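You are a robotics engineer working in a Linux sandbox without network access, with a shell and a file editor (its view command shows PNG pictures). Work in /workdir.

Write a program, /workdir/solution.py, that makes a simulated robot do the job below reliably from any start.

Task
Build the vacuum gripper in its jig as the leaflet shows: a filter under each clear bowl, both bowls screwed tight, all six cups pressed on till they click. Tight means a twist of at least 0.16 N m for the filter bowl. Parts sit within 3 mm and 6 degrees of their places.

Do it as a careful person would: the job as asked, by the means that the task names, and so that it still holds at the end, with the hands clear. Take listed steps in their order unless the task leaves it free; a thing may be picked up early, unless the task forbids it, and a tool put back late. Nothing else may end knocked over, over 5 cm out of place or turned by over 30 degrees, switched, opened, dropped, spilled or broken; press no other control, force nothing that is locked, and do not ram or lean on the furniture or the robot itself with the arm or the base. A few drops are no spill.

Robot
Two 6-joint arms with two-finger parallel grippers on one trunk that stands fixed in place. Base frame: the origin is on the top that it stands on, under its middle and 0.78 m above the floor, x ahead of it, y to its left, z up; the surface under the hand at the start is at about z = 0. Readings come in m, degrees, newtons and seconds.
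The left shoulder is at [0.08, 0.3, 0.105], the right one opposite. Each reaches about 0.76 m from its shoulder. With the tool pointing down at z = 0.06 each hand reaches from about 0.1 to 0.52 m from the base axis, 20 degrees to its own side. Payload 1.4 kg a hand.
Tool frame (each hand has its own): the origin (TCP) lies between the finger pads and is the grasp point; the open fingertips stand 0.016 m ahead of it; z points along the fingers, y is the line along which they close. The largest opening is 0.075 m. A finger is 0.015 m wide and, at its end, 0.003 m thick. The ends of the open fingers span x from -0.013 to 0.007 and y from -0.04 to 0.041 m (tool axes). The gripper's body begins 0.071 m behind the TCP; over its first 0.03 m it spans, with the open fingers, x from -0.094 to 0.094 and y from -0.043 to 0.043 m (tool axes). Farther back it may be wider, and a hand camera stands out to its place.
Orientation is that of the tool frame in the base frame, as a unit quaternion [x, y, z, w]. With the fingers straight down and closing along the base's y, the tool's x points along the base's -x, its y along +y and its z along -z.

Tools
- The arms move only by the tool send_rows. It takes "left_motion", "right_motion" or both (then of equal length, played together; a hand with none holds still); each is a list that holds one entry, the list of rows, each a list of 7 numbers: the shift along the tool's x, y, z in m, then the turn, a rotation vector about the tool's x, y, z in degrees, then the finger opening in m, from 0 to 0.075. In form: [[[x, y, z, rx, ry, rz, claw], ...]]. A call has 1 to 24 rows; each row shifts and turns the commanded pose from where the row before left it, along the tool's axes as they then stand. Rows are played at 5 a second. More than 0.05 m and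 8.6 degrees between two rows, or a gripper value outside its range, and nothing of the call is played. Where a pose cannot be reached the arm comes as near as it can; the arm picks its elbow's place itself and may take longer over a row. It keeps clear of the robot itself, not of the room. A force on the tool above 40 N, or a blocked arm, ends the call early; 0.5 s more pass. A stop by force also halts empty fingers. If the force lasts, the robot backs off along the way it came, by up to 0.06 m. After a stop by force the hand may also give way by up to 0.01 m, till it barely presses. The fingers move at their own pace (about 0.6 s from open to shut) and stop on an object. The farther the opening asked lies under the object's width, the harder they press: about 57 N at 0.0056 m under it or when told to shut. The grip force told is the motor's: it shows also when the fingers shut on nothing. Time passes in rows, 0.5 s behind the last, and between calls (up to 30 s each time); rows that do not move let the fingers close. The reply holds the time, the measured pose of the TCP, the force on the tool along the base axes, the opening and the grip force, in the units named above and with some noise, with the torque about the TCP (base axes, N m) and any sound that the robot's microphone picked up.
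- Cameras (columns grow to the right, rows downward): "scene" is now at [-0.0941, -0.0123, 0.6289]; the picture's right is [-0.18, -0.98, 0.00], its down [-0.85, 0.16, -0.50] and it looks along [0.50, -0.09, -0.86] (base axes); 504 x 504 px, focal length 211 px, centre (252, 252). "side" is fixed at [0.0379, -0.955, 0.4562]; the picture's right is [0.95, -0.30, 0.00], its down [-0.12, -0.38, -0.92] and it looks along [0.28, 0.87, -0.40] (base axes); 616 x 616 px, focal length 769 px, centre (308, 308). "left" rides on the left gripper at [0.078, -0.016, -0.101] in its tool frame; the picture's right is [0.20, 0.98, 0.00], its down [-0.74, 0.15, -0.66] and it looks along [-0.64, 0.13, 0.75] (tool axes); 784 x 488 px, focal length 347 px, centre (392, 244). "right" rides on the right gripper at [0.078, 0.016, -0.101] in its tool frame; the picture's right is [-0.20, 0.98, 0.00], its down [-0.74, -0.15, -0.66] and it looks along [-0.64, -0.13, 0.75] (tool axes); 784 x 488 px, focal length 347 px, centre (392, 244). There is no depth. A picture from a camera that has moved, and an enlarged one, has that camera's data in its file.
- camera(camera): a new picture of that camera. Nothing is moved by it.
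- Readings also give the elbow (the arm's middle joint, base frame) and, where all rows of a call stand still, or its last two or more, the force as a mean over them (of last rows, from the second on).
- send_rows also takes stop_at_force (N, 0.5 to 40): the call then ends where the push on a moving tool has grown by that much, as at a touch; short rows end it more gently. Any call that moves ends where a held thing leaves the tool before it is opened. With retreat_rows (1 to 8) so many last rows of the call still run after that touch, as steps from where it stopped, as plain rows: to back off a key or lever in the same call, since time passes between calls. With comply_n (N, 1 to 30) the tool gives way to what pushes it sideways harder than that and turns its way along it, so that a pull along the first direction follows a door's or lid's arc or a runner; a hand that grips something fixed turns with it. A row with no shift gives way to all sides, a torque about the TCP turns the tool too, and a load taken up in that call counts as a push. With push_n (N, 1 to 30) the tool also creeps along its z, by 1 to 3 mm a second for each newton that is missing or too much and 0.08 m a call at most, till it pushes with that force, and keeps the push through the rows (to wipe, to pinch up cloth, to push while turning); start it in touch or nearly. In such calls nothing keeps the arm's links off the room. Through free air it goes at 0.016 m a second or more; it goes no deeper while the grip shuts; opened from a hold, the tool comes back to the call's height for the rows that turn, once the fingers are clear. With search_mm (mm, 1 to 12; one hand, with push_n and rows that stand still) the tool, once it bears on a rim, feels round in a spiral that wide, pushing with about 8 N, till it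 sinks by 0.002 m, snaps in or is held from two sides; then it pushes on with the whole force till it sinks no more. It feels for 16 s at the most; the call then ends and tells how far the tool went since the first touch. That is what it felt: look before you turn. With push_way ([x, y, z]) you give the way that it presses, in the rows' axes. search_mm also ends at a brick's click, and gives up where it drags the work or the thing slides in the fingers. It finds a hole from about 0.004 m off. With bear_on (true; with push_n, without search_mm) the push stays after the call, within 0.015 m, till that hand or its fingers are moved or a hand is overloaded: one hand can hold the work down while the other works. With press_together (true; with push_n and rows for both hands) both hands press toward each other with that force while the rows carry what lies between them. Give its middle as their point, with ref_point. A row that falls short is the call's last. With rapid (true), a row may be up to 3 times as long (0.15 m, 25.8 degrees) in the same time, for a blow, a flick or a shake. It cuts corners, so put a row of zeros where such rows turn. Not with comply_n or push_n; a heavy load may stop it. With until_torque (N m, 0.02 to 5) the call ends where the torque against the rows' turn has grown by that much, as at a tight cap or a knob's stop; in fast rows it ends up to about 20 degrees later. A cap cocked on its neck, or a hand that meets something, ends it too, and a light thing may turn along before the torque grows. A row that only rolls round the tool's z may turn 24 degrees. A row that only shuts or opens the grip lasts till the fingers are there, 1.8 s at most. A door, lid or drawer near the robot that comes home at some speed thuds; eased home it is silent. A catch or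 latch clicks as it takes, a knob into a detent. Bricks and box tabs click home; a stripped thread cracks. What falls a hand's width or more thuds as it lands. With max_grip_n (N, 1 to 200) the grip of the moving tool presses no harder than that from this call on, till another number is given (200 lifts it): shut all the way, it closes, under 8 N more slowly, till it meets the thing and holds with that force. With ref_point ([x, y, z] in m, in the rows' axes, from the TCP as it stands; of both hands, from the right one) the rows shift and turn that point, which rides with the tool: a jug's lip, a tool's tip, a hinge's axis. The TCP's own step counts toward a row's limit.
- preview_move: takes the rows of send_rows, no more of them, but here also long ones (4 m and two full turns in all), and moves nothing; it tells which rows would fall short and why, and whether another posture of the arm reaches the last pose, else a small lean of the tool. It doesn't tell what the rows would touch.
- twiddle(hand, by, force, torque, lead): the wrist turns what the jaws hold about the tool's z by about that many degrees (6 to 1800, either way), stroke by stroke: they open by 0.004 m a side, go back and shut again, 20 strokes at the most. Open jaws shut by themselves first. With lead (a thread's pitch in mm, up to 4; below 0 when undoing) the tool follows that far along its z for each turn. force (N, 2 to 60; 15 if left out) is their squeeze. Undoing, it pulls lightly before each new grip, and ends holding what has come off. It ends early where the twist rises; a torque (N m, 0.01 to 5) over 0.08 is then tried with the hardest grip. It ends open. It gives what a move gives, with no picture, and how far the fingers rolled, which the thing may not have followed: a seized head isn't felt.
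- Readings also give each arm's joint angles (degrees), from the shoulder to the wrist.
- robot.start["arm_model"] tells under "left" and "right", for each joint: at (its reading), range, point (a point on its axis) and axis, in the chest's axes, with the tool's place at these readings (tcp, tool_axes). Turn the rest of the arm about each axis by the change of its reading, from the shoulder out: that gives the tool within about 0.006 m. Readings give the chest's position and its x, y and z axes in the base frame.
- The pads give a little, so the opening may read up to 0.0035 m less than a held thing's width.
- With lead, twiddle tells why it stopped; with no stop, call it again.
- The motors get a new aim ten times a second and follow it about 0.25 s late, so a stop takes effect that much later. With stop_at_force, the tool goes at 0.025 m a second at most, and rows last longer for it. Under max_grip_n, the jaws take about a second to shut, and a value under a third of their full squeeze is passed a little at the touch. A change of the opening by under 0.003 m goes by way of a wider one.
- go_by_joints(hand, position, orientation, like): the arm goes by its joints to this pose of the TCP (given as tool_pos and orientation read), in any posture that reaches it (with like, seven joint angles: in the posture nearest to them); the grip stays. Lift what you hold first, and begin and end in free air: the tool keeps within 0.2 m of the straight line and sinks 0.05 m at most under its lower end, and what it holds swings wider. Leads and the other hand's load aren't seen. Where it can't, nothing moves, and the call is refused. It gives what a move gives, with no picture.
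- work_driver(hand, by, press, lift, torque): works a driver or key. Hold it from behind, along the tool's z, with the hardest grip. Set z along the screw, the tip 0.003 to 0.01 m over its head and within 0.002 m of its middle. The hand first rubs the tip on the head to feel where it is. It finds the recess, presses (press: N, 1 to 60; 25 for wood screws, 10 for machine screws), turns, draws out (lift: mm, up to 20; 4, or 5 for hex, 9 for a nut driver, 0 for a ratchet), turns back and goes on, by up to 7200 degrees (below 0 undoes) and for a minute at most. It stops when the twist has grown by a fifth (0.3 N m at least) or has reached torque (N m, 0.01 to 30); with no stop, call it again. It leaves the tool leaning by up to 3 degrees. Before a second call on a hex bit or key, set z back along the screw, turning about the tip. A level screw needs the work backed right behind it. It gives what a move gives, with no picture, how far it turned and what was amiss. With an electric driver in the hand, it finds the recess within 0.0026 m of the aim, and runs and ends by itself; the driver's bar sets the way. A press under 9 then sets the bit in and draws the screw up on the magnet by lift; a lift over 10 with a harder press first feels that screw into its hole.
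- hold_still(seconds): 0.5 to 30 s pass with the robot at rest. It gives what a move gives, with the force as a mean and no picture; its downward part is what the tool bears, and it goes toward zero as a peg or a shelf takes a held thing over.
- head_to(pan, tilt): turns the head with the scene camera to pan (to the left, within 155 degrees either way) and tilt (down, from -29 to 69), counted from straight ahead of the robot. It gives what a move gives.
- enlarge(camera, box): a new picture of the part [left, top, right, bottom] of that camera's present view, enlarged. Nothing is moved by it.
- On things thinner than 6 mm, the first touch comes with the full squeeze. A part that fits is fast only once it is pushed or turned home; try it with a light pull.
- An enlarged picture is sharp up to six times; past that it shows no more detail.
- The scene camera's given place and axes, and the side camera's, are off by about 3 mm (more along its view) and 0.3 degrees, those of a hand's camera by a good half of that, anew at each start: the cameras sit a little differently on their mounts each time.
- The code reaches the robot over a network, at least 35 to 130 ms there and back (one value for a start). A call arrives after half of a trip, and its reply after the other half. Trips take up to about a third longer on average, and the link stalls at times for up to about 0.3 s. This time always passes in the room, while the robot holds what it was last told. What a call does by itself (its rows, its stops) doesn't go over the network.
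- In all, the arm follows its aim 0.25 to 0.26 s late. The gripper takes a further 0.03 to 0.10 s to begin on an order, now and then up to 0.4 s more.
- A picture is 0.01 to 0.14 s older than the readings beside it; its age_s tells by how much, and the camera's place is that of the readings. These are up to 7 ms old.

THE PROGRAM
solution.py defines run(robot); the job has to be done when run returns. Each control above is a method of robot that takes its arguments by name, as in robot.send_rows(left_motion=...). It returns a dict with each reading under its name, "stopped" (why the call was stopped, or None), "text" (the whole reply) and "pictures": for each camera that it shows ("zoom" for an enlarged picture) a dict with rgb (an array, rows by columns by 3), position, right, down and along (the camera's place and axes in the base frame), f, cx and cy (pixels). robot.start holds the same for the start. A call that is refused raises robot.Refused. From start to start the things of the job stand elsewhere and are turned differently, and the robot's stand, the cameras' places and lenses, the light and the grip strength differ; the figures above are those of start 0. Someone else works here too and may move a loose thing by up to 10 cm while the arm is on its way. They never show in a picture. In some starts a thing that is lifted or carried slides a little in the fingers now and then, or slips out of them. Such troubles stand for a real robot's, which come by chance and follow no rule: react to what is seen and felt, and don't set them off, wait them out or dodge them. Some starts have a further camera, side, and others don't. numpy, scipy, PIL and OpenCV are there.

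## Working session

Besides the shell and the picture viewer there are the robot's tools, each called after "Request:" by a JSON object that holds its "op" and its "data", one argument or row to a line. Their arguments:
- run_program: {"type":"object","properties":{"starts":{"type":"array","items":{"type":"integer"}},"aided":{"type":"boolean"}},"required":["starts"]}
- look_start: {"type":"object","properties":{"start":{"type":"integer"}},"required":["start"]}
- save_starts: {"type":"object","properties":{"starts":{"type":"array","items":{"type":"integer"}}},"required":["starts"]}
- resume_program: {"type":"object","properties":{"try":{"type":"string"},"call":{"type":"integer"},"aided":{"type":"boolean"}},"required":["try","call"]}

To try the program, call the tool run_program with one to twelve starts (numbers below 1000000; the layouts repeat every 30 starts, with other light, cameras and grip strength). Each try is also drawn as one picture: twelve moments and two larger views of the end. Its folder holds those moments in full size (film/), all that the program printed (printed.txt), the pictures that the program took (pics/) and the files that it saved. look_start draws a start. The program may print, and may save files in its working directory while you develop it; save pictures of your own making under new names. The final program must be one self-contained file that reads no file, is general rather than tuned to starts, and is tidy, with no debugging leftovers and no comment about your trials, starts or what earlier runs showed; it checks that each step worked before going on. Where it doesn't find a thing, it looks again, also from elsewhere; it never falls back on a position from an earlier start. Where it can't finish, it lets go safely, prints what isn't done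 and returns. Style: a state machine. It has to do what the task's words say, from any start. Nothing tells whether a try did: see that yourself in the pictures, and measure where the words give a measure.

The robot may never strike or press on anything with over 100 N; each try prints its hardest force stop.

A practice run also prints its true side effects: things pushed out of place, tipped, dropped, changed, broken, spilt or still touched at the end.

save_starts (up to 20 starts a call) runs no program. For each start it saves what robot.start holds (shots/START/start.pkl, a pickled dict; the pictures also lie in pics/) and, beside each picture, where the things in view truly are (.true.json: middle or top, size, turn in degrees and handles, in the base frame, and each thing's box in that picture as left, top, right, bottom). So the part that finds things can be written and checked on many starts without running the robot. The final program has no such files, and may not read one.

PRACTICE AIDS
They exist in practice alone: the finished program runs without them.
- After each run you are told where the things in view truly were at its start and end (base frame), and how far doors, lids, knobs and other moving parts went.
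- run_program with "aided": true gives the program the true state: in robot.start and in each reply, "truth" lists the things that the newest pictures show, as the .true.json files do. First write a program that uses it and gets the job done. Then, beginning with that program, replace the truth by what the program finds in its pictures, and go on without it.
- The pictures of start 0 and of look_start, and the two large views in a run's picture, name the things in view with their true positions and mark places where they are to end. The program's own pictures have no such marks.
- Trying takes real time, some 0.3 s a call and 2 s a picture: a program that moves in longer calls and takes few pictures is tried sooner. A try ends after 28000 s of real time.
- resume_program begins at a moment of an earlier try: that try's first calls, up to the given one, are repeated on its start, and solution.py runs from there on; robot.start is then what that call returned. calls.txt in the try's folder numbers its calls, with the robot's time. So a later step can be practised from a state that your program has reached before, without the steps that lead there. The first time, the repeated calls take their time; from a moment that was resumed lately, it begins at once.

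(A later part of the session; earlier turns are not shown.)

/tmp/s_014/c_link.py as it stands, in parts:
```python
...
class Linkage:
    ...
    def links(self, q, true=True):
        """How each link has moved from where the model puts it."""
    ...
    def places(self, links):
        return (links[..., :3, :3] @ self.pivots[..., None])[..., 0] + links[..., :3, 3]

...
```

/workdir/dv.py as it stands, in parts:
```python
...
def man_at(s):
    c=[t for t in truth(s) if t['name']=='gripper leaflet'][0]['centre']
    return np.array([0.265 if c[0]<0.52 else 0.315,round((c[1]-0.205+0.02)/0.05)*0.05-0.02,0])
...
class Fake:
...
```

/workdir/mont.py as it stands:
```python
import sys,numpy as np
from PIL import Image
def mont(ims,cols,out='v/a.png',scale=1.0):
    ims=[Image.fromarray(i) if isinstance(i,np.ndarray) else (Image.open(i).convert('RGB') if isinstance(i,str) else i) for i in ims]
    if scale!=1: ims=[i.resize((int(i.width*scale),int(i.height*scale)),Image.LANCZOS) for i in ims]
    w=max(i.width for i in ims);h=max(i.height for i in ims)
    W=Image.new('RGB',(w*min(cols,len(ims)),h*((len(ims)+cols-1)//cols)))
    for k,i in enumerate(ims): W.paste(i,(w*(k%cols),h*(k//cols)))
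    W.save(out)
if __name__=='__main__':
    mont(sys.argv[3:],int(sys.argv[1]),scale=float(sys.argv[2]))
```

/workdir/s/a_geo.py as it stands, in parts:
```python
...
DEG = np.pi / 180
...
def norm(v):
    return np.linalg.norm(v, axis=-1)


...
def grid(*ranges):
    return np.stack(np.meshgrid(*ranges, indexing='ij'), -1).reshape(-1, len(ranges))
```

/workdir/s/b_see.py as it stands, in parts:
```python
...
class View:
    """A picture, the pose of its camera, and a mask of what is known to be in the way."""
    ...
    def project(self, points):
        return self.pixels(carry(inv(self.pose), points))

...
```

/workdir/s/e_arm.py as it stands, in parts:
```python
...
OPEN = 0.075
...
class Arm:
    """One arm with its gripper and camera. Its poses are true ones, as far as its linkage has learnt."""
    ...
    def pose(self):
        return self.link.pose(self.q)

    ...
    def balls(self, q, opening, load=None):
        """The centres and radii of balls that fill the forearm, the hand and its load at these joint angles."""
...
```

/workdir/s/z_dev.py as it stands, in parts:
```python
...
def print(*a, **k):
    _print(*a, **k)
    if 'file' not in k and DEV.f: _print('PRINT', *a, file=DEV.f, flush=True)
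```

Request:
{"op": "run_program", "data": {
  "starts": [61,62,63,64,65,66,67,68,69,70]
}}

```text
start 61: the program ran to its end; ended at 787 s after 519 calls; force stops 0; side effects: none; picture: runs/018_start61/film.png
truly, at the start (base frame, m): filter middle [0.274, 0.055, 0.023], turned -77.0 degrees; filter middle [0.287, -0.338, 0.023], turned -86.0 degrees; filter bowl middle [0.152, -0.176, 0.031], turned -14.0 degrees; filter bowl middle [0.382, -0.244, 0.031], turned -90.0 degrees; large bellows cup middle [0.325, 0.225, 0.026], turned -90.0 degrees; small bellows cup middle [0.198, 0.224, 0.026], turned -153.0 degrees; large bellows cup middle [0.325, 0.145, 0.026], turned -90.0 degrees; large bellows cup middle [0.204, 0.148, 0.026], turned 171.0 degrees; small bellows cup middle [0.361, -0.502, 0.026], turned -19.0 degrees; large bellows cup middle [0.368, -0.325, 0.026], turned -17.0 degrees; letter m middle [0.511, -0.188, 0.03], turned -98.0 degrees; letter r middle [0.591, -0.404, 0.072], turned -101.0 degrees; gripper leaflet middle [0.5, 0.085, 0.133], turned -90.0 degrees; gripper manifold middle [0.274, -0.12, 0.046], turned -90.0 degrees; gripper kit board middle [0.265, -0.12, 0.016], turned -90.0 degrees; letter a middle [0.59, -0.464, 0.072], turned -11.0 degrees
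truly, at the end (base frame, m): filter middle [0.265, -0.065, 0.063], turned -120.0 degrees; filter middle [0.265, -0.173, 0.063], turned -42.0 degrees; filter bowl middle [0.265, -0.173, 0.061], turned -74.0 degrees; filter bowl middle [0.265, -0.065, 0.061], turned -74.0 degrees; large bellows cup middle [0.301, -0.011, 0.09], turned -121.0 degrees; small bellows cup middle [0.301, -0.119, 0.09], turned 131.0 degrees; large bellows cup middle [0.229, -0.227, 0.09], turned -148.0 degrees; large bellows cup middle [0.229, -0.011, 0.09], turned 141.0 degrees; small bellows cup middle [0.229, -0.119, 0.09], turned 70.0 degrees; large bellows cup middle [0.301, -0.227, 0.09], turned 28.0 degrees
choose: no way to bring a filter to its place
choose: no way to bring a filter to its place
choose: no way to bring a filter to its place
fetch: the bowl is not where it was seen
The gripper is built.

start 62: the program ran to its end; ended at 527 s after 304 calls; force stops 0; side effects: none; picture: runs/018_start62/film.png
truly, at the start (base frame, m): filter middle [0.373, 0.028, 0.023], turned -137.0 degrees; filter middle [0.193, -0.382, 0.023], turned -56.0 degrees; filter bowl middle [0.177, -0.034, 0.031], turned -95.0 degrees; filter bowl middle [0.363, -0.383, 0.031], turned -109.0 degrees; large bellows cup middle [0.325, 0.275, 0.026], turned -90.0 degrees; small bellows cup middle [0.256, 0.226, 0.026], turned 93.0 degrees; large bellows cup middle [0.325, 0.195, 0.026], turned -90.0 degrees; large bellows cup middle [0.206, 0.222, 0.026], turned 75.0 degrees; small bellows cup middle [0.268, -0.305, 0.026], turned 103.0 degrees; large bellows cup middle [0.349, -0.44, 0.026], turned -118.0 degrees; gripper leaflet middle [0.5, 0.135, 0.133], turned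 -90.0 degrees; letter r middle [0.591, -0.354, 0.072], turned -101.0 degrees; letter m middle [0.511, -0.138, 0.03], turned -98.0 degrees; letter a middle [0.59, -0.414, 0.072], turned -11.0 degrees; capital letter s middle [0.642, -0.368, 0.072], turned -105.0 degrees; letter box middle [0.616, -0.433, 0.047], turned -102.0 degrees
truly, at the end (base frame, m): filter middle [0.373, 0.028, 0.023], turned -137.0 degrees; filter middle [0.265, -0.124, 0.063], turned 49.0 degrees; filter bowl middle [0.291, -0.397, 0.031], turned -154.0 degrees; filter bowl middle [0.363, -0.383, 0.031], turned -109.0 degrees; large bellows cup middle [0.325, 0.275, 0.026], turned -90.0 degrees; small bellows cup middle [0.256, 0.226, 0.026], turned 93.0 degrees; large bellows cup middle [0.325, 0.195, 0.026], turned -90.0 degrees; large bellows cup middle [0.206, 0.222, 0.026], turned 75.0 degrees; small bellows cup middle [0.268, -0.305, 0.026], turned 103.0 degrees; large bellows cup middle [0.349, -0.44, 0.026], turned -118.0 degrees
choose: no way to bring a filter to its place
choose: no way to bring a filter to its place
choose: no way to bring a filter to its place
choose: no way to bring a filter to its place
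choose: no way to bring a filter to its place
choose: no way to bring a filter to its place
choose: no way to bring a filter to its place
choose: no way to bring a filter to its place
choose: no way to bring a filter to its place
choose: no way to bring a filter to its place
choose: no way to bring a filter to its place
choose: no way to bring a filter to its place
choose: no way to bring a filter to its place
choose: no way to bring a filter to its place
choose: no way to bring a filter to its place
choose: no way to bring a filter to its place
choose: no way to bring a filter to its place
choose: no way to bring a filter to its place
choose: no way to bring a filter to its place
choose: no way to bring a filter to its place
choose: no way to bring a filter to its place
choose: no way to bring a filter to its place
choose: no way to bring a filter to its place
choose: no way to bring a filter to its place
Not done: filter, bowl, bowl, small cup, small cup, large cup, large cup, large cup, large cup

start 63: the program ran to its end; ended at 1210 s after 707 calls; force stops 0; side effects: none; picture: runs/018_start63/film.png
truly, at the start (base frame, m): filter middle [0.428, -0.059, 0.023], turned -125.0 degrees; filter middle [0.346, -0.384, 0.023], turned -32.0 degrees; filter bowl middle [0.2, -0.116, 0.031], turned -176.0 degrees; filter bowl middle [0.427, -0.399, 0.031], turned -60.0 degrees; large bellows cup middle [0.375, 0.175, 0.026], turned -90.0 degrees; small bellows cup middle [0.295, 0.095, 0.026], turned -90.0 degrees; large bellows cup middle [0.375, 0.095, 0.026], turned -90.0 degrees; large bellows cup middle [0.295, 0.175, 0.026], turned -90.0 degrees; small bellows cup middle [0.444, -0.244, 0.026], turned -95.0 degrees; large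 bellows cup middle [0.436, -0.291, 0.026], turned 94.0 degrees; gripper manifold middle [0.324, -0.17, 0.046], turned -90.0 degrees; gripper kit board middle [0.315, -0.17, 0.016], turned -90.0 degrees; letter m middle [0.561, -0.238, 0.03], turned -98.0 degrees; letter r middle [0.641, -0.454, 0.072], turned -101.0 degrees; gripper leaflet middle [0.55, 0.035, 0.133], turned -90.0 degrees; letter a middle [0.64, -0.514, 0.072], turned -11.0 degrees
truly, at the end (base frame, m): filter middle [0.315, -0.116, 0.063], turned -105.0 degrees; filter middle [0.315, -0.224, 0.063], turned 16.0 degrees; filter bowl middle [0.314, -0.117, 0.061], turned -175.0 degrees; filter bowl middle [0.427, -0.399, 0.031], turned -60.0 degrees; large bellows cup middle [0.375, 0.175, 0.026], turned -90.0 degrees; small bellows cup middle [0.295, 0.095, 0.026], turned -90.0 degrees; large bellows cup middle [0.375, 0.095, 0.026], turned -90.0 degrees; large bellows cup middle [0.295, 0.175, 0.026], turned -90.0 degrees; small bellows cup middle [0.444, -0.244, 0.026], turned -95.0 degrees; large bellows cup middle [0.436, -0.291, 0.026], turned 94.0 degrees
right hand): the torque grew by the amount asked; the commanded pose is now the measured one
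screw: the right arm was stopped: stopped in row 4 (right hand): the torque grew by the amount asked; the commanded pose is now the measured one
screw: the right arm was stopped: stopped in row 4 (right hand): the torque grew by the amount asked; the commanded pose is now the measured one
screw: the right arm was stopped: stopped in row 4 (right hand): the torque grew by the amount asked; the commanded pose is now the measured one
screw: the right arm was stopped: stopped in row 4 (right hand): the torque grew by the amount asked; the commanded pose is now the measured one
screw: the right arm was stopped: stopped in row 4 (right hand): the torque grew by the amount asked; the commanded pose is now the measured one
screw: the right arm was stopped: stopped in row 4 (right hand): the torque grew by the amount asked; the commanded pose is now the measured one
screw: the right arm was stopped: stopped in row 4 (right hand): the torque grew by the amount asked; the commanded pose is now the measured one
screw: the right arm was stopped: stopped in row 4 (right hand): the torque grew by the amount asked; the commanded pose is now the measured one
screw: the right arm was stopped: stopped in row 4 (right hand): the torque grew by the amount asked; the commanded pose is now the measured one
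screw: the right arm was stopped: stopped in row 4 (right hand): the torque grew by the amount asked; the commanded pose is now the measured one
screw: the right arm was stopped: stopped in row 4 (right hand): the torque grew by the amount asked; the commanded pose is now the measured one
screw: the right arm was stopped: stopped in row 4 (right hand): the torque grew by the amount asked; the commanded pose is now the measured one
screw: the right arm was stopped: stopped in row 4 (right hand): the torque grew by the amount asked; the commanded pose is now the measured one
screw: the right arm was stopped: stopped in row 4 (right hand): the torque grew by the amount asked; the commanded pose is now the measured one
screw: the right arm was stopped: stopped in row 4 (right hand): the torque grew by the amount asked; the commanded pose is now the measured one
screw: the right arm was stopped: stopped in row 4 (right hand): the torque grew by the amount asked; the commanded pose is now the measured one
Not done: bowl, bowl, small cup, small cup, large cup, large cup, large cup, large cup

start 64: the program ran to its end; ended at 942 s after 599 calls; force stops 0; side effects: none; picture: runs/018_start64/film.png
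truly, at the start (base frame, m): filter middle [0.354, 0.148, 0.023], turned -43.0 degrees; filter middle [0.425, -0.028, 0.023], turned -114.0 degrees; filter bowl middle [0.401, 0.166, 0.031], turned 14.0 degrees; filter bowl middle [0.432, -0.152, 0.031], turned 91.0 degrees; large bellows cup middle [0.375, 0.325, 0.026], turned -90.0 degrees; small bellows cup middle [0.292, 0.271, 0.026], turned 177.0 degrees; large bellows cup middle [0.375, 0.245, 0.026], turned -90.0 degrees; large bellows cup middle [0.295, 0.325, 0.026], turned -90.0 degrees; small bellows cup middle [0.363, -0.274, 0.026], turned -95.0 degrees; large bellows cup middle [0.47, -0.324, 0.016], turned -114.0 degrees; gripper leaflet middle [0.55, 0.185, 0.133], turned -90.0 degrees; letter r middle [0.641, -0.304, 0.072], turned -101.0 degrees; letter a middle [0.64, -0.364, 0.072], turned -11.0 degrees; letter m middle [0.561, -0.088, 0.03], turned -98.0 degrees; letter box middle [0.666, -0.383, 0.047], turned -102.0 degrees; capital letter s middle [0.692, -0.318, 0.072], turned -105.0 degrees
truly, at the end (base frame, m): filter middle [0.315, 0.034, 0.063], turned -24.0 degrees; filter middle [0.315, -0.073, 0.063], turned -84.0 degrees; filter bowl middle [0.315, 0.034, 0.061], turned 5.0 degrees; filter bowl middle [0.314, -0.074, 0.061], turned 112.0 degrees; large bellows cup middle [0.278, -0.127, 0.09], turned -134.0 degrees; small bellows cup middle [0.279, -0.019, 0.09], turned 117.0 degrees; large bellows cup middle [0.351, 0.088, 0.09], turned -134.0 degrees; large bellows cup middle [0.279, 0.089, 0.09], turned -120.0 degrees; small bellows cup middle [0.351, -0.02, 0.09], turned -64.0 degrees; large bellows cup middle [0.35, -0.128, 0.09], turned 175.0 degrees
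choose: no way to bring a filter to its place
choose: no way to bring a filter to its place
choose: no way to bring a filter to its place
choose: no way to bring a filter to its place
choose: no way to bring a filter to its place
choose: no way to bring a filter to its place
fetch: the filter is not where it was seen
choose: no way to bring a filter to its place
The gripper is built.

start 65: the program ran to its end; ended at 1083 s after 731 calls; force stops 0; side effects: none; picture: runs/018_start65/film.png
truly, at the start (base frame, m): filter middle [0.434, -0.149, 0.023], turned 10.0 degrees; filter middle [0.419, -0.187, 0.023], turned -138.0 degrees; filter bowl middle [0.208, 0.026, 0.031], turned -72.0 degrees; filter bowl middle [0.519, -0.369, 0.022], turned -24.0 degrees; large bellows cup middle [0.375, 0.225, 0.026], turned -90.0 degrees; small bellows cup middle [0.33, 0.151, 0.026], turned -175.0 degrees; large bellows cup middle [0.375, 0.145, 0.026], turned -90.0 degrees; large bellows cup middle [0.277, 0.189, 0.026], turned -151.0 degrees; small bellows cup middle [0.476, -0.206, 0.017], turned -15.0 degrees; large bellows cup middle [0.543, -0.268, 0.017], turned -172.0 degrees; gripper manifold middle [0.324, -0.12, 0.046], turned -90.0 degrees; letter m middle [0.561, -0.188, 0.03], turned -98.0 degrees; gripper kit board middle [0.315, -0.12, 0.016], turned -90.0 degrees; gripper leaflet middle [0.55, 0.085, 0.133], turned -90.0 degrees; letter r middle [0.641, -0.404, 0.072], turned -101.0 degrees; letter a middle [0.64, -0.464, 0.072], turned -11.0 degrees
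truly, at the end (base frame, m): filter middle [0.314, -0.173, 0.063], turned -19.0 degrees; filter middle [0.314, -0.066, 0.063], turned -123.0 degrees; filter bowl middle [0.315, -0.066, 0.061], turned -84.0 degrees; filter bowl middle [0.314, -0.174, 0.061], turned 25.0 degrees; large bellows cup middle [0.279, -0.012, 0.09], turned -135.0 degrees; small bellows cup middle [0.278, -0.12, 0.09], turned -175.0 degrees; large bellows cup middle [0.278, -0.228, 0.09], turned -103.0 degrees; large bellows cup middle [0.351, -0.012, 0.09], turned -148.0 degrees; small bellows cup middle [0.35, -0.12, 0.09], turned 14.0 degrees; large bellows cup middle [0.35, -0.228, 0.09], turned -142.0 degrees
choose: no way to bring a filter to its place
choose: no way to bring a filter to its place
choose: no way to bring a filter to its place
choose: no way to bring a filter to its place
choose: no way to bring a filter to its place
choose: no way to bring a filter to its place
choose: no way to bring a filter to its place
choose: no way to bring a filter to its place
choose: no way to bring a filter to its place
choose: no way to bring a filter to its place
choose: no way to bring a filter to its place
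choose: no way to bring a filter to its place
choose: no way to bring a filter to its place
choose: no way to bring a filter to its place
choose: no way to bring a filter to its place
choose: no way to bring a filter to its place
choose: no way to bring a filter to its place
The gripper is built.

start 66: the program ran to its end; ended at 496 s after 291 calls; force stops 0; side effects: none; picture: runs/018_start66/film.png
truly, at the start (base frame, m): filter middle [0.27, 0.039, 0.023], turned 171.0 degrees; filter middle [0.361, -0.435, 0.023], turned -61.0 degrees; filter bowl middle [0.367, 0.089, 0.031], turned -124.0 degrees; filter bowl middle [0.294, -0.473, 0.031], turned -124.0 degrees; large bellows cup middle [0.325, 0.225, 0.026], turned -90.0 degrees; small bellows cup middle [0.254, 0.167, 0.026], turned 90.0 degrees; large bellows cup middle [0.325, 0.145, 0.026], turned -90.0 degrees; large bellows cup middle [0.197, 0.157, 0.026], turned 124.0 degrees; small bellows cup middle [0.201, -0.378, 0.026], turned -16.0 degrees; large bellows cup middle [0.394, -0.224, 0.026], turned 137.0 degrees; gripper leaflet middle [0.501, 0.085, 0.133], turned -90.0 degrees; letter a middle [0.59, -0.464, 0.072], turned -11.0 degrees; letter r middle [0.591, -0.404, 0.072], turned -101.0 degrees; letter w middle [0.609, -0.534, 0.072], turned -101.0 degrees; gripper manifold middle [0.274, -0.12, 0.046], turned -90.0 degrees; letter box middle [0.616, -0.483, 0.047], turned -102.0 degrees
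truly, at the end (base frame, m): filter middle [0.27, 0.039, 0.023], turned 171.0 degrees; filter middle [0.265, -0.174, 0.063], turned 15.0 degrees; filter bowl middle [0.367, 0.089, 0.031], turned -123.0 degrees; filter bowl middle [0.294, -0.473, 0.031], turned -124.0 degrees; large bellows cup middle [0.325, 0.225, 0.026], turned -90.0 degrees; small bellows cup middle [0.254, 0.167, 0.026], turned 90.0 degrees; large bellows cup middle [0.325, 0.145, 0.026], turned -90.0 degrees; large bellows cup middle [0.197, 0.157, 0.026], turned 125.0 degrees; small bellows cup middle [0.201, -0.378, 0.026], turned -16.0 degrees; large bellows cup middle [0.394, -0.224, 0.026], turned 137.0 degrees
choose: no way to bring a filter to its place
choose: no way to bring a filter to its place
choose: no way to bring a filter to its place
choose: no way to bring a filter to its place
choose: no way to bring a filter to its place
choose: no way to bring a filter to its place
choose: no way to bring a filter to its place
choose: no way to bring a filter to its place
choose: no way to bring a filter to its place
choose: no way to bring a filter to its place
choose: no way to bring a filter to its place
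choose: no way to bring a filter to its place
choose: no way to bring a filter to its place
choose: no way to bring a filter to its place
choose: no way to bring a filter to its place
choose: no way to bring a filter to its place
choose: no way to bring a filter to its place
choose: no way to bring a filter to its place
choose: no way to bring a filter to its place
choose: no way to bring a filter to its place
choose: no way to bring a filter to its place
choose: no way to bring a filter to its place
choose: no way to bring a filter to its place
choose: no way to bring a filter to its place
Not done: filter, bowl, bowl, small cup, small cup, large cup, large cup, large cup, large cup

start 67: the program ran to its end; ended at 801 s after 521 calls; force stops 0; side effects: none; picture: runs/018_start67/film.png
truly, at the start (base frame, m): filter middle [0.258, 0.103, 0.023], turned 107.0 degrees; filter middle [0.285, -0.439, 0.023], turned 50.0 degrees; filter bowl middle [0.26, 0.216, 0.031], turned 180.0 degrees; filter bowl middle [0.446, -0.184, 0.022], turned -8.0 degrees; large bellows cup middle [0.325, 0.275, 0.026], turned -90.0 degrees; small bellows cup middle [0.215, 0.195, 0.026], turned -70.0 degrees; large bellows cup middle [0.325, 0.195, 0.026], turned -90.0 degrees; large bellows cup middle [0.194, 0.279, 0.026], turned 17.0 degrees; small bellows cup middle [0.259, -0.362, 0.026], turned 135.0 degrees; large bellows cup middle [0.264, -0.255, 0.026], turned -142.0 degrees; gripper leaflet middle [0.5, 0.135, 0.133], turned -90.0 degrees; letter r middle [0.591, -0.354, 0.072], turned -101.0 degrees; letter m middle [0.511, -0.138, 0.03], turned -98.0 degrees; letter a middle [0.59, -0.414, 0.072], turned -11.0 degrees; capital letter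 s middle [0.642, -0.368, 0.072], turned -105.0 degrees; letter box middle [0.616, -0.433, 0.047], turned -102.0 degrees
truly, at the end (base frame, m): filter middle [0.266, -0.016, 0.063], turned 63.0 degrees; filter middle [0.265, -0.124, 0.063], turned 107.0 degrees; filter bowl middle [0.265, -0.016, 0.061], turned 135.0 degrees; filter bowl middle [0.265, -0.124, 0.061], turned 9.0 degrees; large bellows cup middle [0.229, 0.038, 0.09], turned -136.0 degrees; small bellows cup middle [0.229, -0.07, 0.09], turned -130.0 degrees; large bellows cup middle [0.301, 0.038, 0.09], turned -123.0 degrees; large bellows cup middle [0.301, -0.178, 0.09], turned -12.0 degrees; small bellows cup middle [0.301, -0.07, 0.09], turned -164.0 degrees; large bellows cup middle [0.229, -0.178, 0.09], turned -114.0 degrees
The gripper is built.

start 68: the program ran to its end; ended at 16 s after 12 calls; force stops 0; side effects: none; picture: runs/018_start68/film.png
truly, at the start (base frame, m): filter middle [0.248, -0.062, 0.023], turned 37.0 degrees; filter middle [0.357, -0.566, 0.023], turned -146.0 degrees; filter bowl middle [0.173, -0.004, 0.031], turned -70.0 degrees; filter bowl middle [0.196, -0.547, 0.031], turned -108.0 degrees; large bellows cup middle [0.325, 0.125, 0.026], turned -90.0 degrees; small bellows cup middle [0.231, 0.056, 0.026], turned -36.0 degrees; large bellows cup middle [0.325, 0.045, 0.026], turned -90.0 degrees; large bellows cup middle [0.245, 0.125, 0.026], turned -90.0 degrees; small bellows cup middle [0.304, -0.554, 0.026], turned -85.0 degrees; large bellows cup middle [0.422, -0.369, 0.017], turned 98.0 degrees; letter m middle [0.511, -0.288, 0.03], turned -98.0 degrees; gripper manifold middle [0.274, -0.22, 0.046],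 turned -90.0 degrees; gripper kit board middle [0.265, -0.22, 0.016], turned -90.0 degrees; letter r middle [0.591, -0.504, 0.072], turned -101.0 degrees; gripper leaflet middle [0.5, -0.015, 0.133], turned -90.0 degrees; capital letter s middle [0.642, -0.518, 0.072], turned -105.0 degrees
truly, at the end (base frame, m): filter middle [0.248, -0.062, 0.023], turned 37.0 degrees; filter middle [0.357, -0.566, 0.023], turned -146.0 degrees; filter bowl middle [0.173, -0.004, 0.031], turned -70.0 degrees; filter bowl middle [0.196, -0.547, 0.031], turned -108.0 degrees; large bellows cup middle [0.325, 0.125, 0.026], turned -90.0 degrees; small bellows cup middle [0.231, 0.056, 0.026], turned -36.0 degrees; large bellows cup middle [0.325, 0.045, 0.026], turned -90.0 degrees; large bellows cup middle [0.245, 0.125, 0.026], turned -90.0 degrees; small bellows cup middle [0.304, -0.554, 0.026], turned -85.0 degrees; large bellows cup middle [0.422, -0.369, 0.017], turned 98.0 degrees; letter m middle [0.511, -0.288, 0.03], turned -98.0 degrees; gripper manifold middle [0.274, -0.22, 0.046], turned -90.0 degrees; gripper kit board middle [0.265, -0.22, 0.016], turned -90.0 degrees; letter r middle [0.591, -0.504, 0.072], turned -101.0 degrees; gripper leaflet middle [0.5, -0.015, 0.133], turned -90.0 degrees; letter a middle [0.59, -0.564, 0.072], turned -11.0 degrees
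locate: the left arm was stopped: stopped in row 13 (left hand): the arm was blocked (forearm on something outside); the commanded pose is now the measured one
Not done: everything

start 69: the program ran to its end; ended at 777 s after 533 calls; force stops 0; side effects: none; picture: runs/018_start69/film.png
truly, at the start (base frame, m): filter middle [0.311, 0.091, 0.023], turned 110.0 degrees; filter middle [0.246, -0.439, 0.023], turned -116.0 degrees; filter bowl middle [0.208, 0.059, 0.031], turned -139.0 degrees; filter bowl middle [0.247, -0.387, 0.031], turned 33.0 degrees; large bellows cup middle [0.375, 0.275, 0.026], turned -90.0 degrees; small bellows cup middle [0.257, 0.203, 0.026], turned 7.0 degrees; large bellows cup middle [0.375, 0.195, 0.026], turned -90.0 degrees; large bellows cup middle [0.309, 0.25, 0.026], turned 164.0 degrees; small bellows cup middle [0.3, -0.401, 0.026], turned 88.0 degrees; large bellows cup middle [0.346, -0.37, 0.026], turned 81.0 degrees; gripper leaflet middle [0.55, 0.135, 0.133], turned -90.0 degrees; letter m middle [0.561, -0.138, 0.03], turned -98.0 degrees; letter r middle [0.641, -0.354, 0.072], turned -101.0 degrees; gripper manifold middle [0.324, -0.07, 0.046], turned -90.0 degrees; gripper kit board middle [0.315, -0.07, 0.016], turned -90.0 degrees; capital letter s middle [0.692, -0.368, 0.072], turned -105.0 degrees
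truly, at the end (base frame, m): filter middle [0.314, -0.017, 0.063], turned 50.0 degrees; filter middle [0.314, -0.124, 0.063], turned -27.0 degrees; filter bowl middle [0.314, -0.016, 0.061], turned 162.0 degrees; filter bowl middle [0.314, -0.124, 0.061], turned 93.0 degrees; large bellows cup middle [0.278, 0.038, 0.09], turned -120.0 degrees; small bellows cup middle [0.35, -0.07, 0.09], turned -23.0 degrees; large bellows cup middle [0.35, 0.038, 0.09], turned -135.0 degrees; large bellows cup middle [0.35, -0.178, 0.09], turned 133.0 degrees; small bellows cup middle [0.278, -0.07, 0.09], turned 119.0 degrees; large bellows cup middle [0.278, -0.178, 0.09], turned 127.0 degrees
The gripper is built.

start 70: the program ran to its end; ended at 14 s after 11 calls; force stops 0; side effects: none; picture: runs/018_start70/film.png
truly, at the start (base frame, m): filter middle [0.315, 0.02, 0.023], turned -90.0 degrees; filter middle [0.323, -0.357, 0.023], turned 0.0 degrees; filter bowl middle [0.171, -0.21, 0.031], turned 157.0 degrees; filter bowl middle [0.394, -0.359, 0.031], turned 12.0 degrees; large bellows cup middle [0.325, 0.175, 0.026], turned -90.0 degrees; small bellows cup middle [0.221, 0.113, 0.026], turned 175.0 degrees; large bellows cup middle [0.325, 0.095, 0.026], turned -90.0 degrees; large bellows cup middle [0.27, 0.153, 0.026], turned 89.0 degrees; small bellows cup middle [0.392, -0.257, 0.026], turned 164.0 degrees; large bellows cup middle [0.393, -0.423, 0.026], turned 51.0 degrees; letter m middle [0.511, -0.238, 0.03], turned -98.0 degrees; gripper manifold middle [0.274, -0.17, 0.046], turned -90.0 degrees; gripper kit board middle [0.265, -0.17, 0.016], turned -90.0 degrees; letter r middle [0.591, -0.454, 0.072], turned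 -101.0 degrees; gripper leaflet middle [0.5, 0.035, 0.133], turned -90.0 degrees; letter a middle [0.59, -0.514, 0.072], turned -11.0 degrees
truly, at the end (base frame, m): filter middle [0.315, 0.02, 0.023], turned -90.0 degrees; filter middle [0.323, -0.357, 0.023], turned 0.0 degrees; filter bowl middle [0.171, -0.21, 0.031], turned 157.0 degrees; filter bowl middle [0.394, -0.359, 0.031], turned 12.0 degrees; large bellows cup middle [0.325, 0.175, 0.026], turned -90.0 degrees; small bellows cup middle [0.221, 0.113, 0.026], turned 175.0 degrees; large bellows cup middle [0.325, 0.095, 0.026], turned -90.0 degrees; large bellows cup middle [0.27, 0.153, 0.026], turned 89.0 degrees; small bellows cup middle [0.392, -0.257, 0.026], turned 164.0 degrees; large bellows cup middle [0.393, -0.423, 0.026], turned 51.0 degrees; letter m middle [0.511, -0.238, 0.03], turned -98.0 degrees; gripper manifold middle [0.274, -0.17, 0.046], turned -90.0 degrees; gripper kit board middle [0.265, -0.17, 0.016], turned -90.0 degrees; letter r middle [0.591, -0.454, 0.072], turned -101.0 degrees; letter a middle [0.59, -0.514, 0.072], turned -11.0 degrees; capital letter s middle [0.642, -0.468, 0.072], turned -105.0 degrees
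locate: the left arm was stopped: stopped in row 11 (left hand): the arm was blocked (forearm on something outside); the commanded pose is now the measured one
give_up: the left arm was stopped: stopped in row 7 (left hand): the arm was blocked; the commanded pose is now the measured one
Not done: everything
```

```bash
cd /workdir && cat runs/018_start68/calls.txt | cut -c1-200 && cat runs/018_start68/log.txt | cut -c1-250 && ls runs/018_start68/film
```

```text
1 0.8 s go_by_joints
2 3.9 s send_rows
3 4.7 s go_by_joints
4 5.8 s send_rows
5 7.0 s send_rows
6 9.1 s send_rows
7 9.9 s send_rows
8 10.8 s go_by_joints
9 11.8 s send_rows
10 13.0 s send_rows
11 14.7 s send_rows
12 15.7 s send_rows
== locate left t=0.0 real=0 cpu=0
   !! 3.9 stopped in row 13 (left hand): the arm was blocked (forearm on something outside); the commanded pose is now the measured one ['the left forearm leant on something, up to 43 N', 'hardest press of base, trunk or arm so far: 42 N', 'stops so 
PRINT locate: the left arm was stopped: stopped in row 13 (left hand): the arm was blocked (forearm on something outside); the commanded pose is now the measured one
== give_up left t=3.9 real=2 cpu=0
   !! 4.7 None ['the left forearm leant on something, up to 6 N', 'hardest press of base, trunk or arm so far: 42 N', 'stops so far: 1']
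   !! 5.8 None ['hardest press of base, trunk or arm so far: 42 N', 'stops so far: 1']
   !! 7.0 None ['hardest press of base, trunk or arm so far: 42 N', 'stops so far: 1']
   !! 9.1 None ['the left forearm leant on something, up to 15 N', 'hardest press of base, trunk or arm so far: 42 N', 'stops so far: 1']
   !! 9.9 None ['left hand out of reach, approached as far as the arm can: row 1 (row 1: joint 4 at its end (1 is at the shoulder); short by 0.01 m and 1.0 degrees)', 'the left forearm leant on something, up to 5 N', 'hardest press of base, trunk or 
   !! 10.8 None ['hardest press of base, trunk or arm so far: 42 N', 'stops so far: 1']
   !! 11.8 None ['hardest press of base, trunk or arm so far: 42 N', 'stops so far: 1']
   !! 13.0 None ['hardest press of base, trunk or arm so far: 42 N', 'stops so far: 1']
   !! 14.7 None ['hardest press of base, trunk or arm so far: 42 N', 'stops so far: 1']
   !! 15.7 None ['hardest press of base, trunk or arm so far: 42 N', 'stops so far: 1']
PRINT Not done: everything
00_0s.png
01_0s.png
02_6s.png
03_6s.png
04_6s.png
05_6s.png
06_12s.png
07_12s.png
08_12s.png
09_12s.png
10_16s.png
11_16s.png
```

View /workdir/runs/018_start68/film.png

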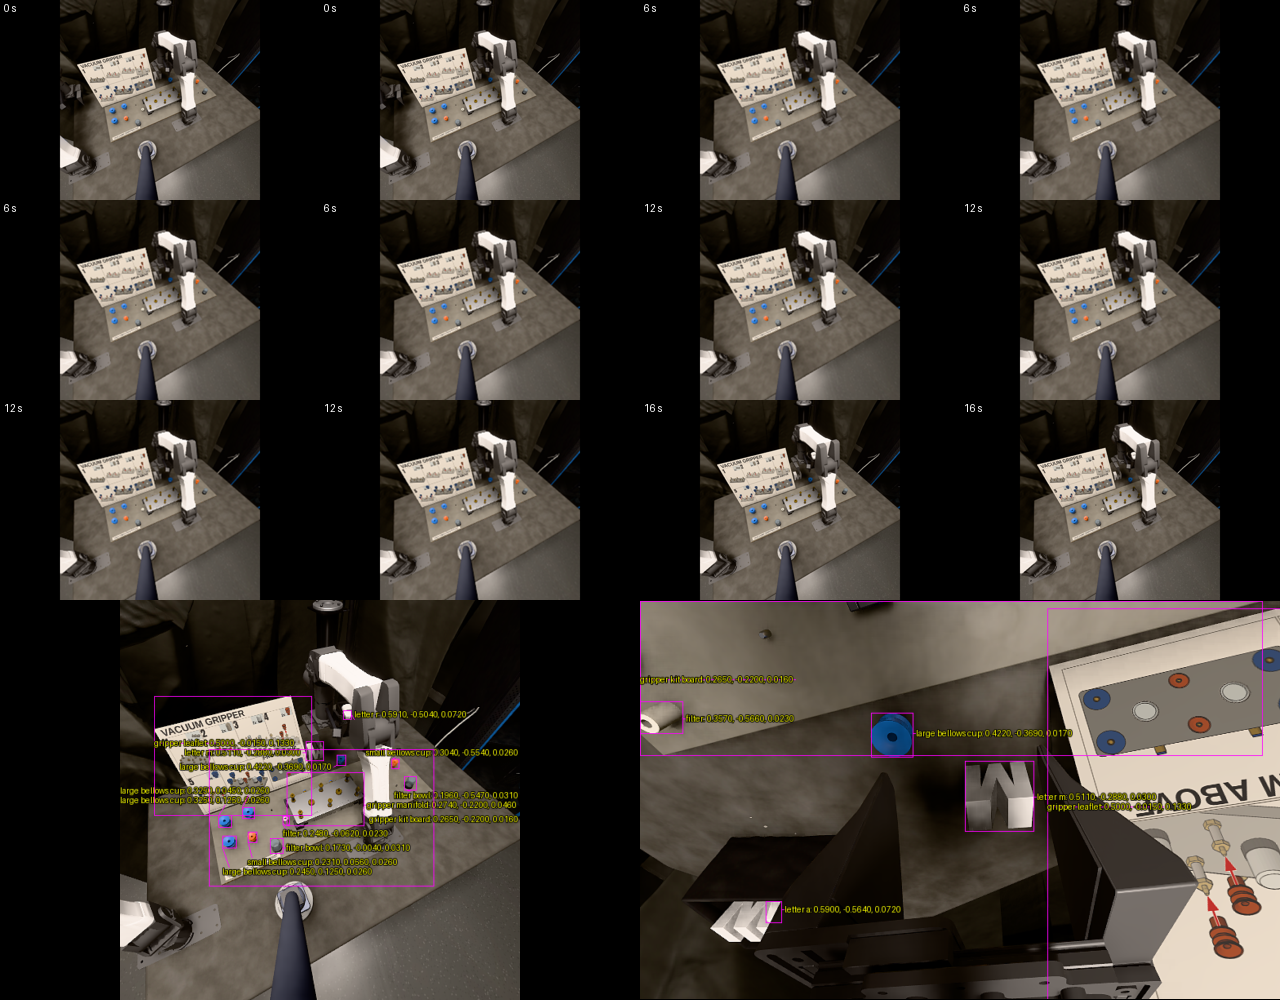

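```bash
cd /workdir && python - <<'E'
exec(open('/workdir/dv.py').read())
for n in range(30):
    s=Fake(n).start
    print(n,man_at(n)[:2],np.array(s['left_tool_pos']),np.round(s['left_joint angles']).astype(int),np.array(s['right_tool_pos']),np.round(s['right_joint angles']).astype(int),list(s['pictures']).count('side'))
ims=[]
for n in (8,10,3,4):
    s=Fake(n).start
    for c in ('scene','left'):
        ims.append(cv2.resize((255*(np.asarray(s['pictures'][c]['rgb'])[...,:3]/255)**.55).astype(np.uint8),(400,400) if c=='scene' else (400,250)))
mont(ims[::2]+ims[1::2],4)
E
grep '!!' runs/018_start70/log.txt | head -3 | cut -c1-300
```

```text
0 [ 0.32 -0.12] [0.39 0.3  0.12] [ 0 25  0 76 80 90  0] [ 0.4  -0.3   0.12] [ 0 26  0 73 82 90  1] 1
1 [ 0.27 -0.12] [0.4  0.3  0.12] [ 0 25  0 76 80 90  1] [ 0.4  -0.3   0.12] [ 0 26  0 73 82 90  0] 1
2 [ 0.27 -0.07] [0.4  0.3  0.12] [ 0 25  0 75 80 90  0] [ 0.4  -0.3   0.12] [ 0 26  0 73 82 90  0] 1
3 [ 0.32 -0.17] [0.4  0.3  0.12] [ 0 25  0 76 80 90  1] [ 0.4  -0.3   0.12] [ 0 26  0 74 82 90  0] 1
4 [ 0.32 -0.02] [0.4  0.3  0.13] [ 0 26  0 74 82 90  0] [ 0.4  -0.3   0.13] [ 0 26  0 72 83 90  1] 1
5 [ 0.32 -0.12] [0.4  0.3  0.12] [ 0 25  0 76 80 90  0] [ 0.4  -0.3   0.12] [ 0 26  0 74 82 90  1] 1
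6 [ 0.27 -0.12] [0.4  0.3  0.12] [ 0 24  0 77 78 89  0] [ 0.26 -0.47  0.12] [-35   7   0  99  75  90 -34] 1
7 [ 0.27 -0.07] [0.4  0.3  0.12] [ 0 25  0 76 80 90  0] [ 0.4  -0.3   0.12] [ 0 26  0 73 82 90  0] 1
8 [ 0.27 -0.22] [0.4  0.3  0.11] [ 0 25  0 76 80 90  1] [ 0.4  -0.3   0.12] [ 0 26  0 74 82 90  0] 1
9 [ 0.32 -0.07] [0.4  0.3  0.11] [ 0 25  0 76 79 90  1] [ 0.4  -0.3   0.12] [ 0 26  0 74 82 90  1] 1
10 [ 0.27 -0.17] [0.4  0.3  0.12] [ 0 25  0 76 79 89  0] [ 0.4  -0.3   0.12] [ 0 26  0 74 82 90  0] 1
11 [ 0.27 -0.17] [0.4  0.3  0.12] [ 0 25  0 76 80 90  0] [ 0.4  -0.3   0.12] [ 0 26  0 74 82 90  0] 1
12 [ 0.32 -0.17] [0.4  0.3  0.11] [ 0 25  0 76 79 90  1] [ 0.4  -0.3   0.12] [ 0 26  0 74 82 90  1] 1
13 [ 0.32 -0.07] [0.4  0.3  0.12] [ 0 25  0 75 80 90  0] [ 0.4  -0.3   0.12] [ 0 26  0 73 83 90  1] 1
14 [ 0.32 -0.12] [0.4  0.3  0.12] [ 0 25  0 76 80 90  0] [ 0.4  -0.3   0.12] [ 0 26  0 73 82 90  0] 1
15 [ 0.27 -0.07] [0.4  0.3  0.12] [ 0 25  0 76 80 90  1] [ 0.4  -0.3   0.12] [ 0 26  0 74 82 90  1] 1
16 [ 0.32 -0.22] [0.4  0.3  0.12] [ 0 25  0 76 80 90  0] [ 0.4  -0.3   0.12] [ 0 26  0 73 82 90  1] 1
17 [ 0.27 -0.07] [0.4  0.3  0.11] [ 0 25  0 76 80 90  0] [ 0.4  -0.3   0.12] [ 0 26  0 74 82 90  0] 1
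18 [ 0.32 -0.17] [0.4  0.3  0.12] [ 0 25  0 76 80 90  1] [ 0.4  -0.3   0.12] [ 0 26  0 74 82 90  0] 1
19 [ 0.32 -0.17] [0.4  0.3  0.11] [ 0 25  0 76 80 90  0] [ 0.4  -0.3   0.12] [ 0 26  0 74 82 90  0] 1
20 [ 0.32 -0.17] [0.4  0.3  0.11] [ 0 25  0 76 80 90  0] [ 0.23 -0.51  0.12] [-44   5   0 101  74  90 -44] 1
21 [ 0.32 -0.12] [0.4  0.3  0.12] [ 0 25  0 76 80 90  0] [ 0.4  -0.3   0.12] [ 0 26  0 74 82 90  0] 1
22 [ 0.27 -0.17] [0.4  0.3  0.12] [ 0 25  0 76 80 90  0] [ 0.2  -0.52  0.12] [-51   4   0 102  74  90 -50] 1
23 [ 0.32 -0.17] [0.4  0.3  0.12] [ 0 25  0 76 80 90  1] [ 0.22 -0.51  0.12] [-46   4   0 101  74  90 -46] 1
24 [ 0.32 -0.07] [0.4  0.3  0.12] [ 0 25  0 74 82 90  0] [ 0.4  -0.3   0.13] [ 0 26  0 72 83 90  0] 1
25 [ 0.32 -0.17] [0.4  0.3  0.11] [ 0 25  0 78 78 90  1] [ 0.22 -0.51  0.12] [-47   4   0 101  74  90 -47] 1
26 [ 0.27 -0.17] [0.4  0.3  0.12] [ 0 25  0 76 80 90  0] [ 0.4  -0.3   0.12] [ 0 26  0 73 82 90  0] 1
27 [ 0.32 -0.02] [0.4  0.3  0.13] [ 0 26  0 73 82 90  0] [ 0.4  -0.3   0.13] [ 0 26  0 72 83 90  1] 1
28 [ 0.32 -0.07] [0.4  0.3  0.12] [ 0 25  0 76 80 90  0] [ 0.4  -0.3   0.12] [ 0 26  0 74 82 90  0] 1
29 [ 0.32 -0.02] [0.39 0.3  0.12] [ 0 25  0 75 82 90  0] [ 0.4  -0.3   0.12] [ 0 26  0 73 83 90  1] 1
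   !! 3.4 stopped in row 11 (left hand): the arm was blocked (forearm on something outside); the commanded pose is now the measured one ['the left forearm leant on something, up to 21 N', 'stops so far: 1', 'stopped in row 11 (left hand): the arm was blocked (forearm on something outside); the comma
   !! 4.2 None ['stops so far: 1']
   !! 5.1 None ['stops so far: 1']
```

View /workdir/v/a.png

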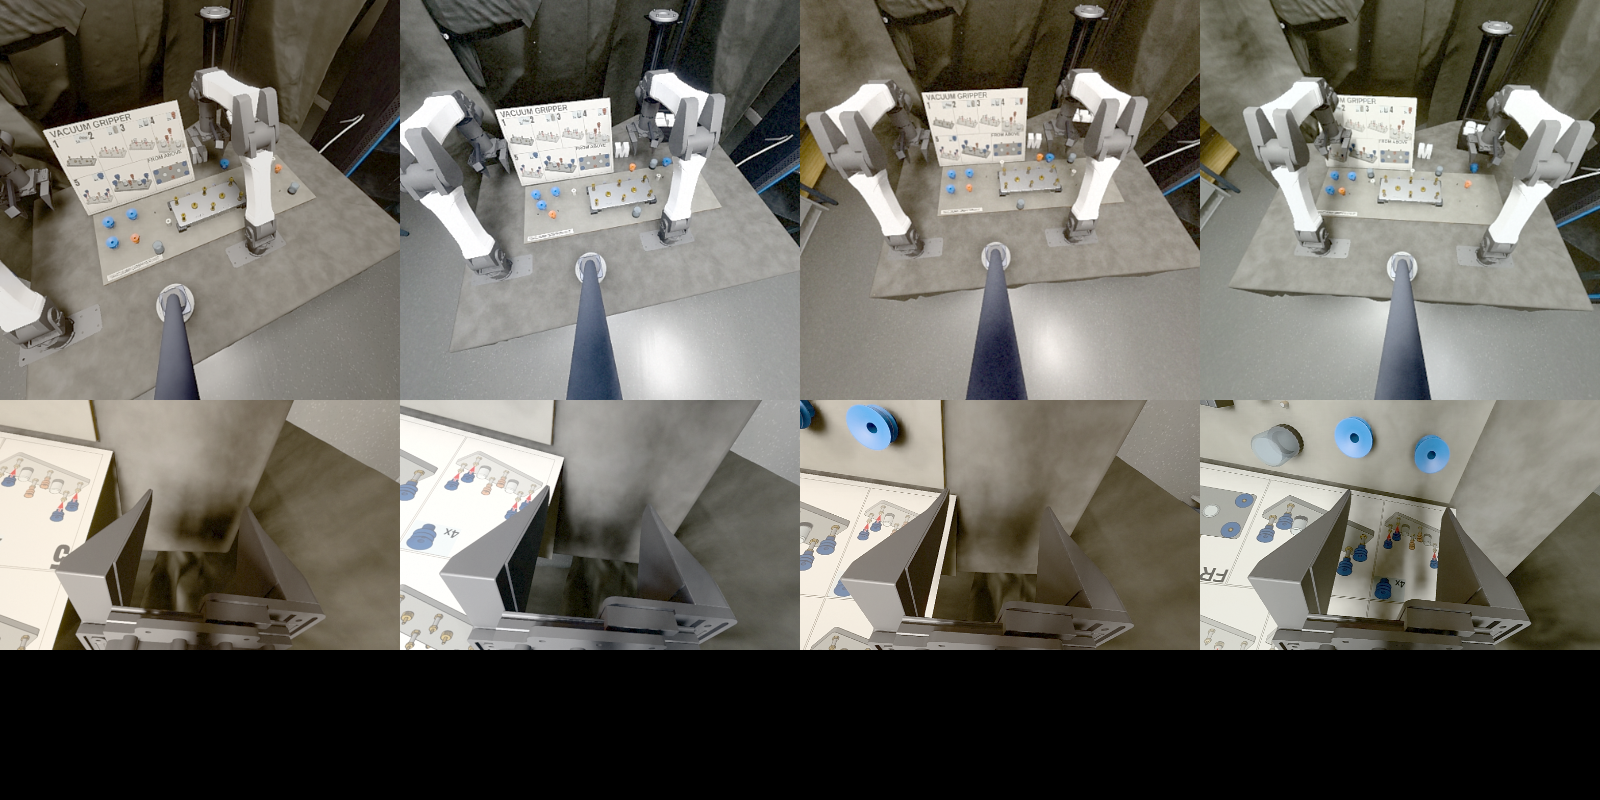

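```bash
cd /workdir && python - <<'E'
exec(open('/workdir/dv.py').read())
ims=[]
for n,c in ((8,'side'),(4,'scene')):
    s=Fake(n).start;v=View(s['pictures'][c]);im=cv2.resize((255*(v.raw/255)**.5).astype(np.uint8),(780,780));k=780/v.size[0]
    for p in grid(np.arange(-0.2,0.81,0.2),np.arange(-0.8,1.01,0.2),[0]):
        uv=(v.project(p)*k).astype(int);cv2.circle(im,tuple(map(int,uv)),2,(255,0,0),-1);cv2.putText(im,'%.0f,%.0f'%(p[0]*10,p[1]*10),tuple(map(int,uv)),0,.35,(255,255,0))
    ims.append(im)
mont(ims,2)
a=Arm(Fake(8),'left');print(a.link.limits/DEG)
for q in ([0,25,76,80,90,0],[0,10,76,80,90,0],[0,10,75,65,90,0],[0,-15,110,65,90,0],[0,-25,115,75,90,0],[0,-30,120,80,90,0],[0,-20,120,70,90,0],[0,-30,105,85,90,0]):
    q=np.array(q)*DEG;c,r=a.balls(q,OPEN);rad=norm(c[:,:2]-a.link.points[0,:2])+r
    print(np.round(q/DEG),'tcp',a.link.pose(q)[:3,3],'z',a.link.pose(q)[:3,2],'max radius %.3f'%rad.max(),'elbow',a.link.places(a.link.links(q))[2],'wrist',a.link.places(a.link.links(q))[3])
E
```

```text
[[-148.  173.]
 [ -88.  118.]
 [  22.  175.]
 [ -88.   88.]
 [  20.  160.]
 [-118.  118.]]
[ 0. 25. 76. 80. 90.  0.] tcp [0.4  0.3  0.12] z [-0.02  0.   -1.  ] max radius 0.477 elbow [0.19 0.3  0.34] wrist [0.44 0.3  0.36]
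[ 0. 10. 76. 80. 90.  0.] tcp [0.38 0.3  0.2 ] z [ 0.24  0.   -0.97] max radius 0.417 elbow [0.13 0.3  0.36] wrist [0.37 0.3  0.44]
[ 0. 10. 75. 65. 90.  0.] tcp [0.45 0.3  0.22] z [ 0.5   0.   -0.87] max radius 0.445 elbow [0.13 0.3  0.36] wrist [0.36 0.3  0.45]
[  0. -15. 110.  65.  90.   0.] tcp [0.3  0.3  0.16] z [ 0.34  0.   -0.94] max radius 0.318 elbow [0.01 0.3  0.36] wrist [0.26 0.3  0.4 ]
[  0. -25. 115.  75.  90.   0.] tcp [0.23 0.3  0.16] z [ 0.26  0.   -0.97] max radius 0.266 elbow [-0.03  0.3   0.34] wrist [0.21 0.3  0.4 ]
[  0. -30. 120.  80.  90.   0.] tcp [0.19 0.3  0.15] z [ 0.17  0.   -0.98] max radius 0.240 elbow [-0.05  0.3   0.33] wrist [0.19 0.3  0.39]
[  0. -20. 120.  70.  90.   0.] tcp [0.24 0.3  0.13] z [ 0.17  0.   -0.98] max radius 0.288 elbow [-0.01  0.3   0.35] wrist [0.24 0.3  0.37]
[  0. -30. 105.  85.  90.   0.] tcp [0.21 0.3  0.21] z [ 0.34  0.   -0.94] max radius 0.226 elbow [-0.05  0.3   0.33] wrist [0.17 0.3  0.45]
```

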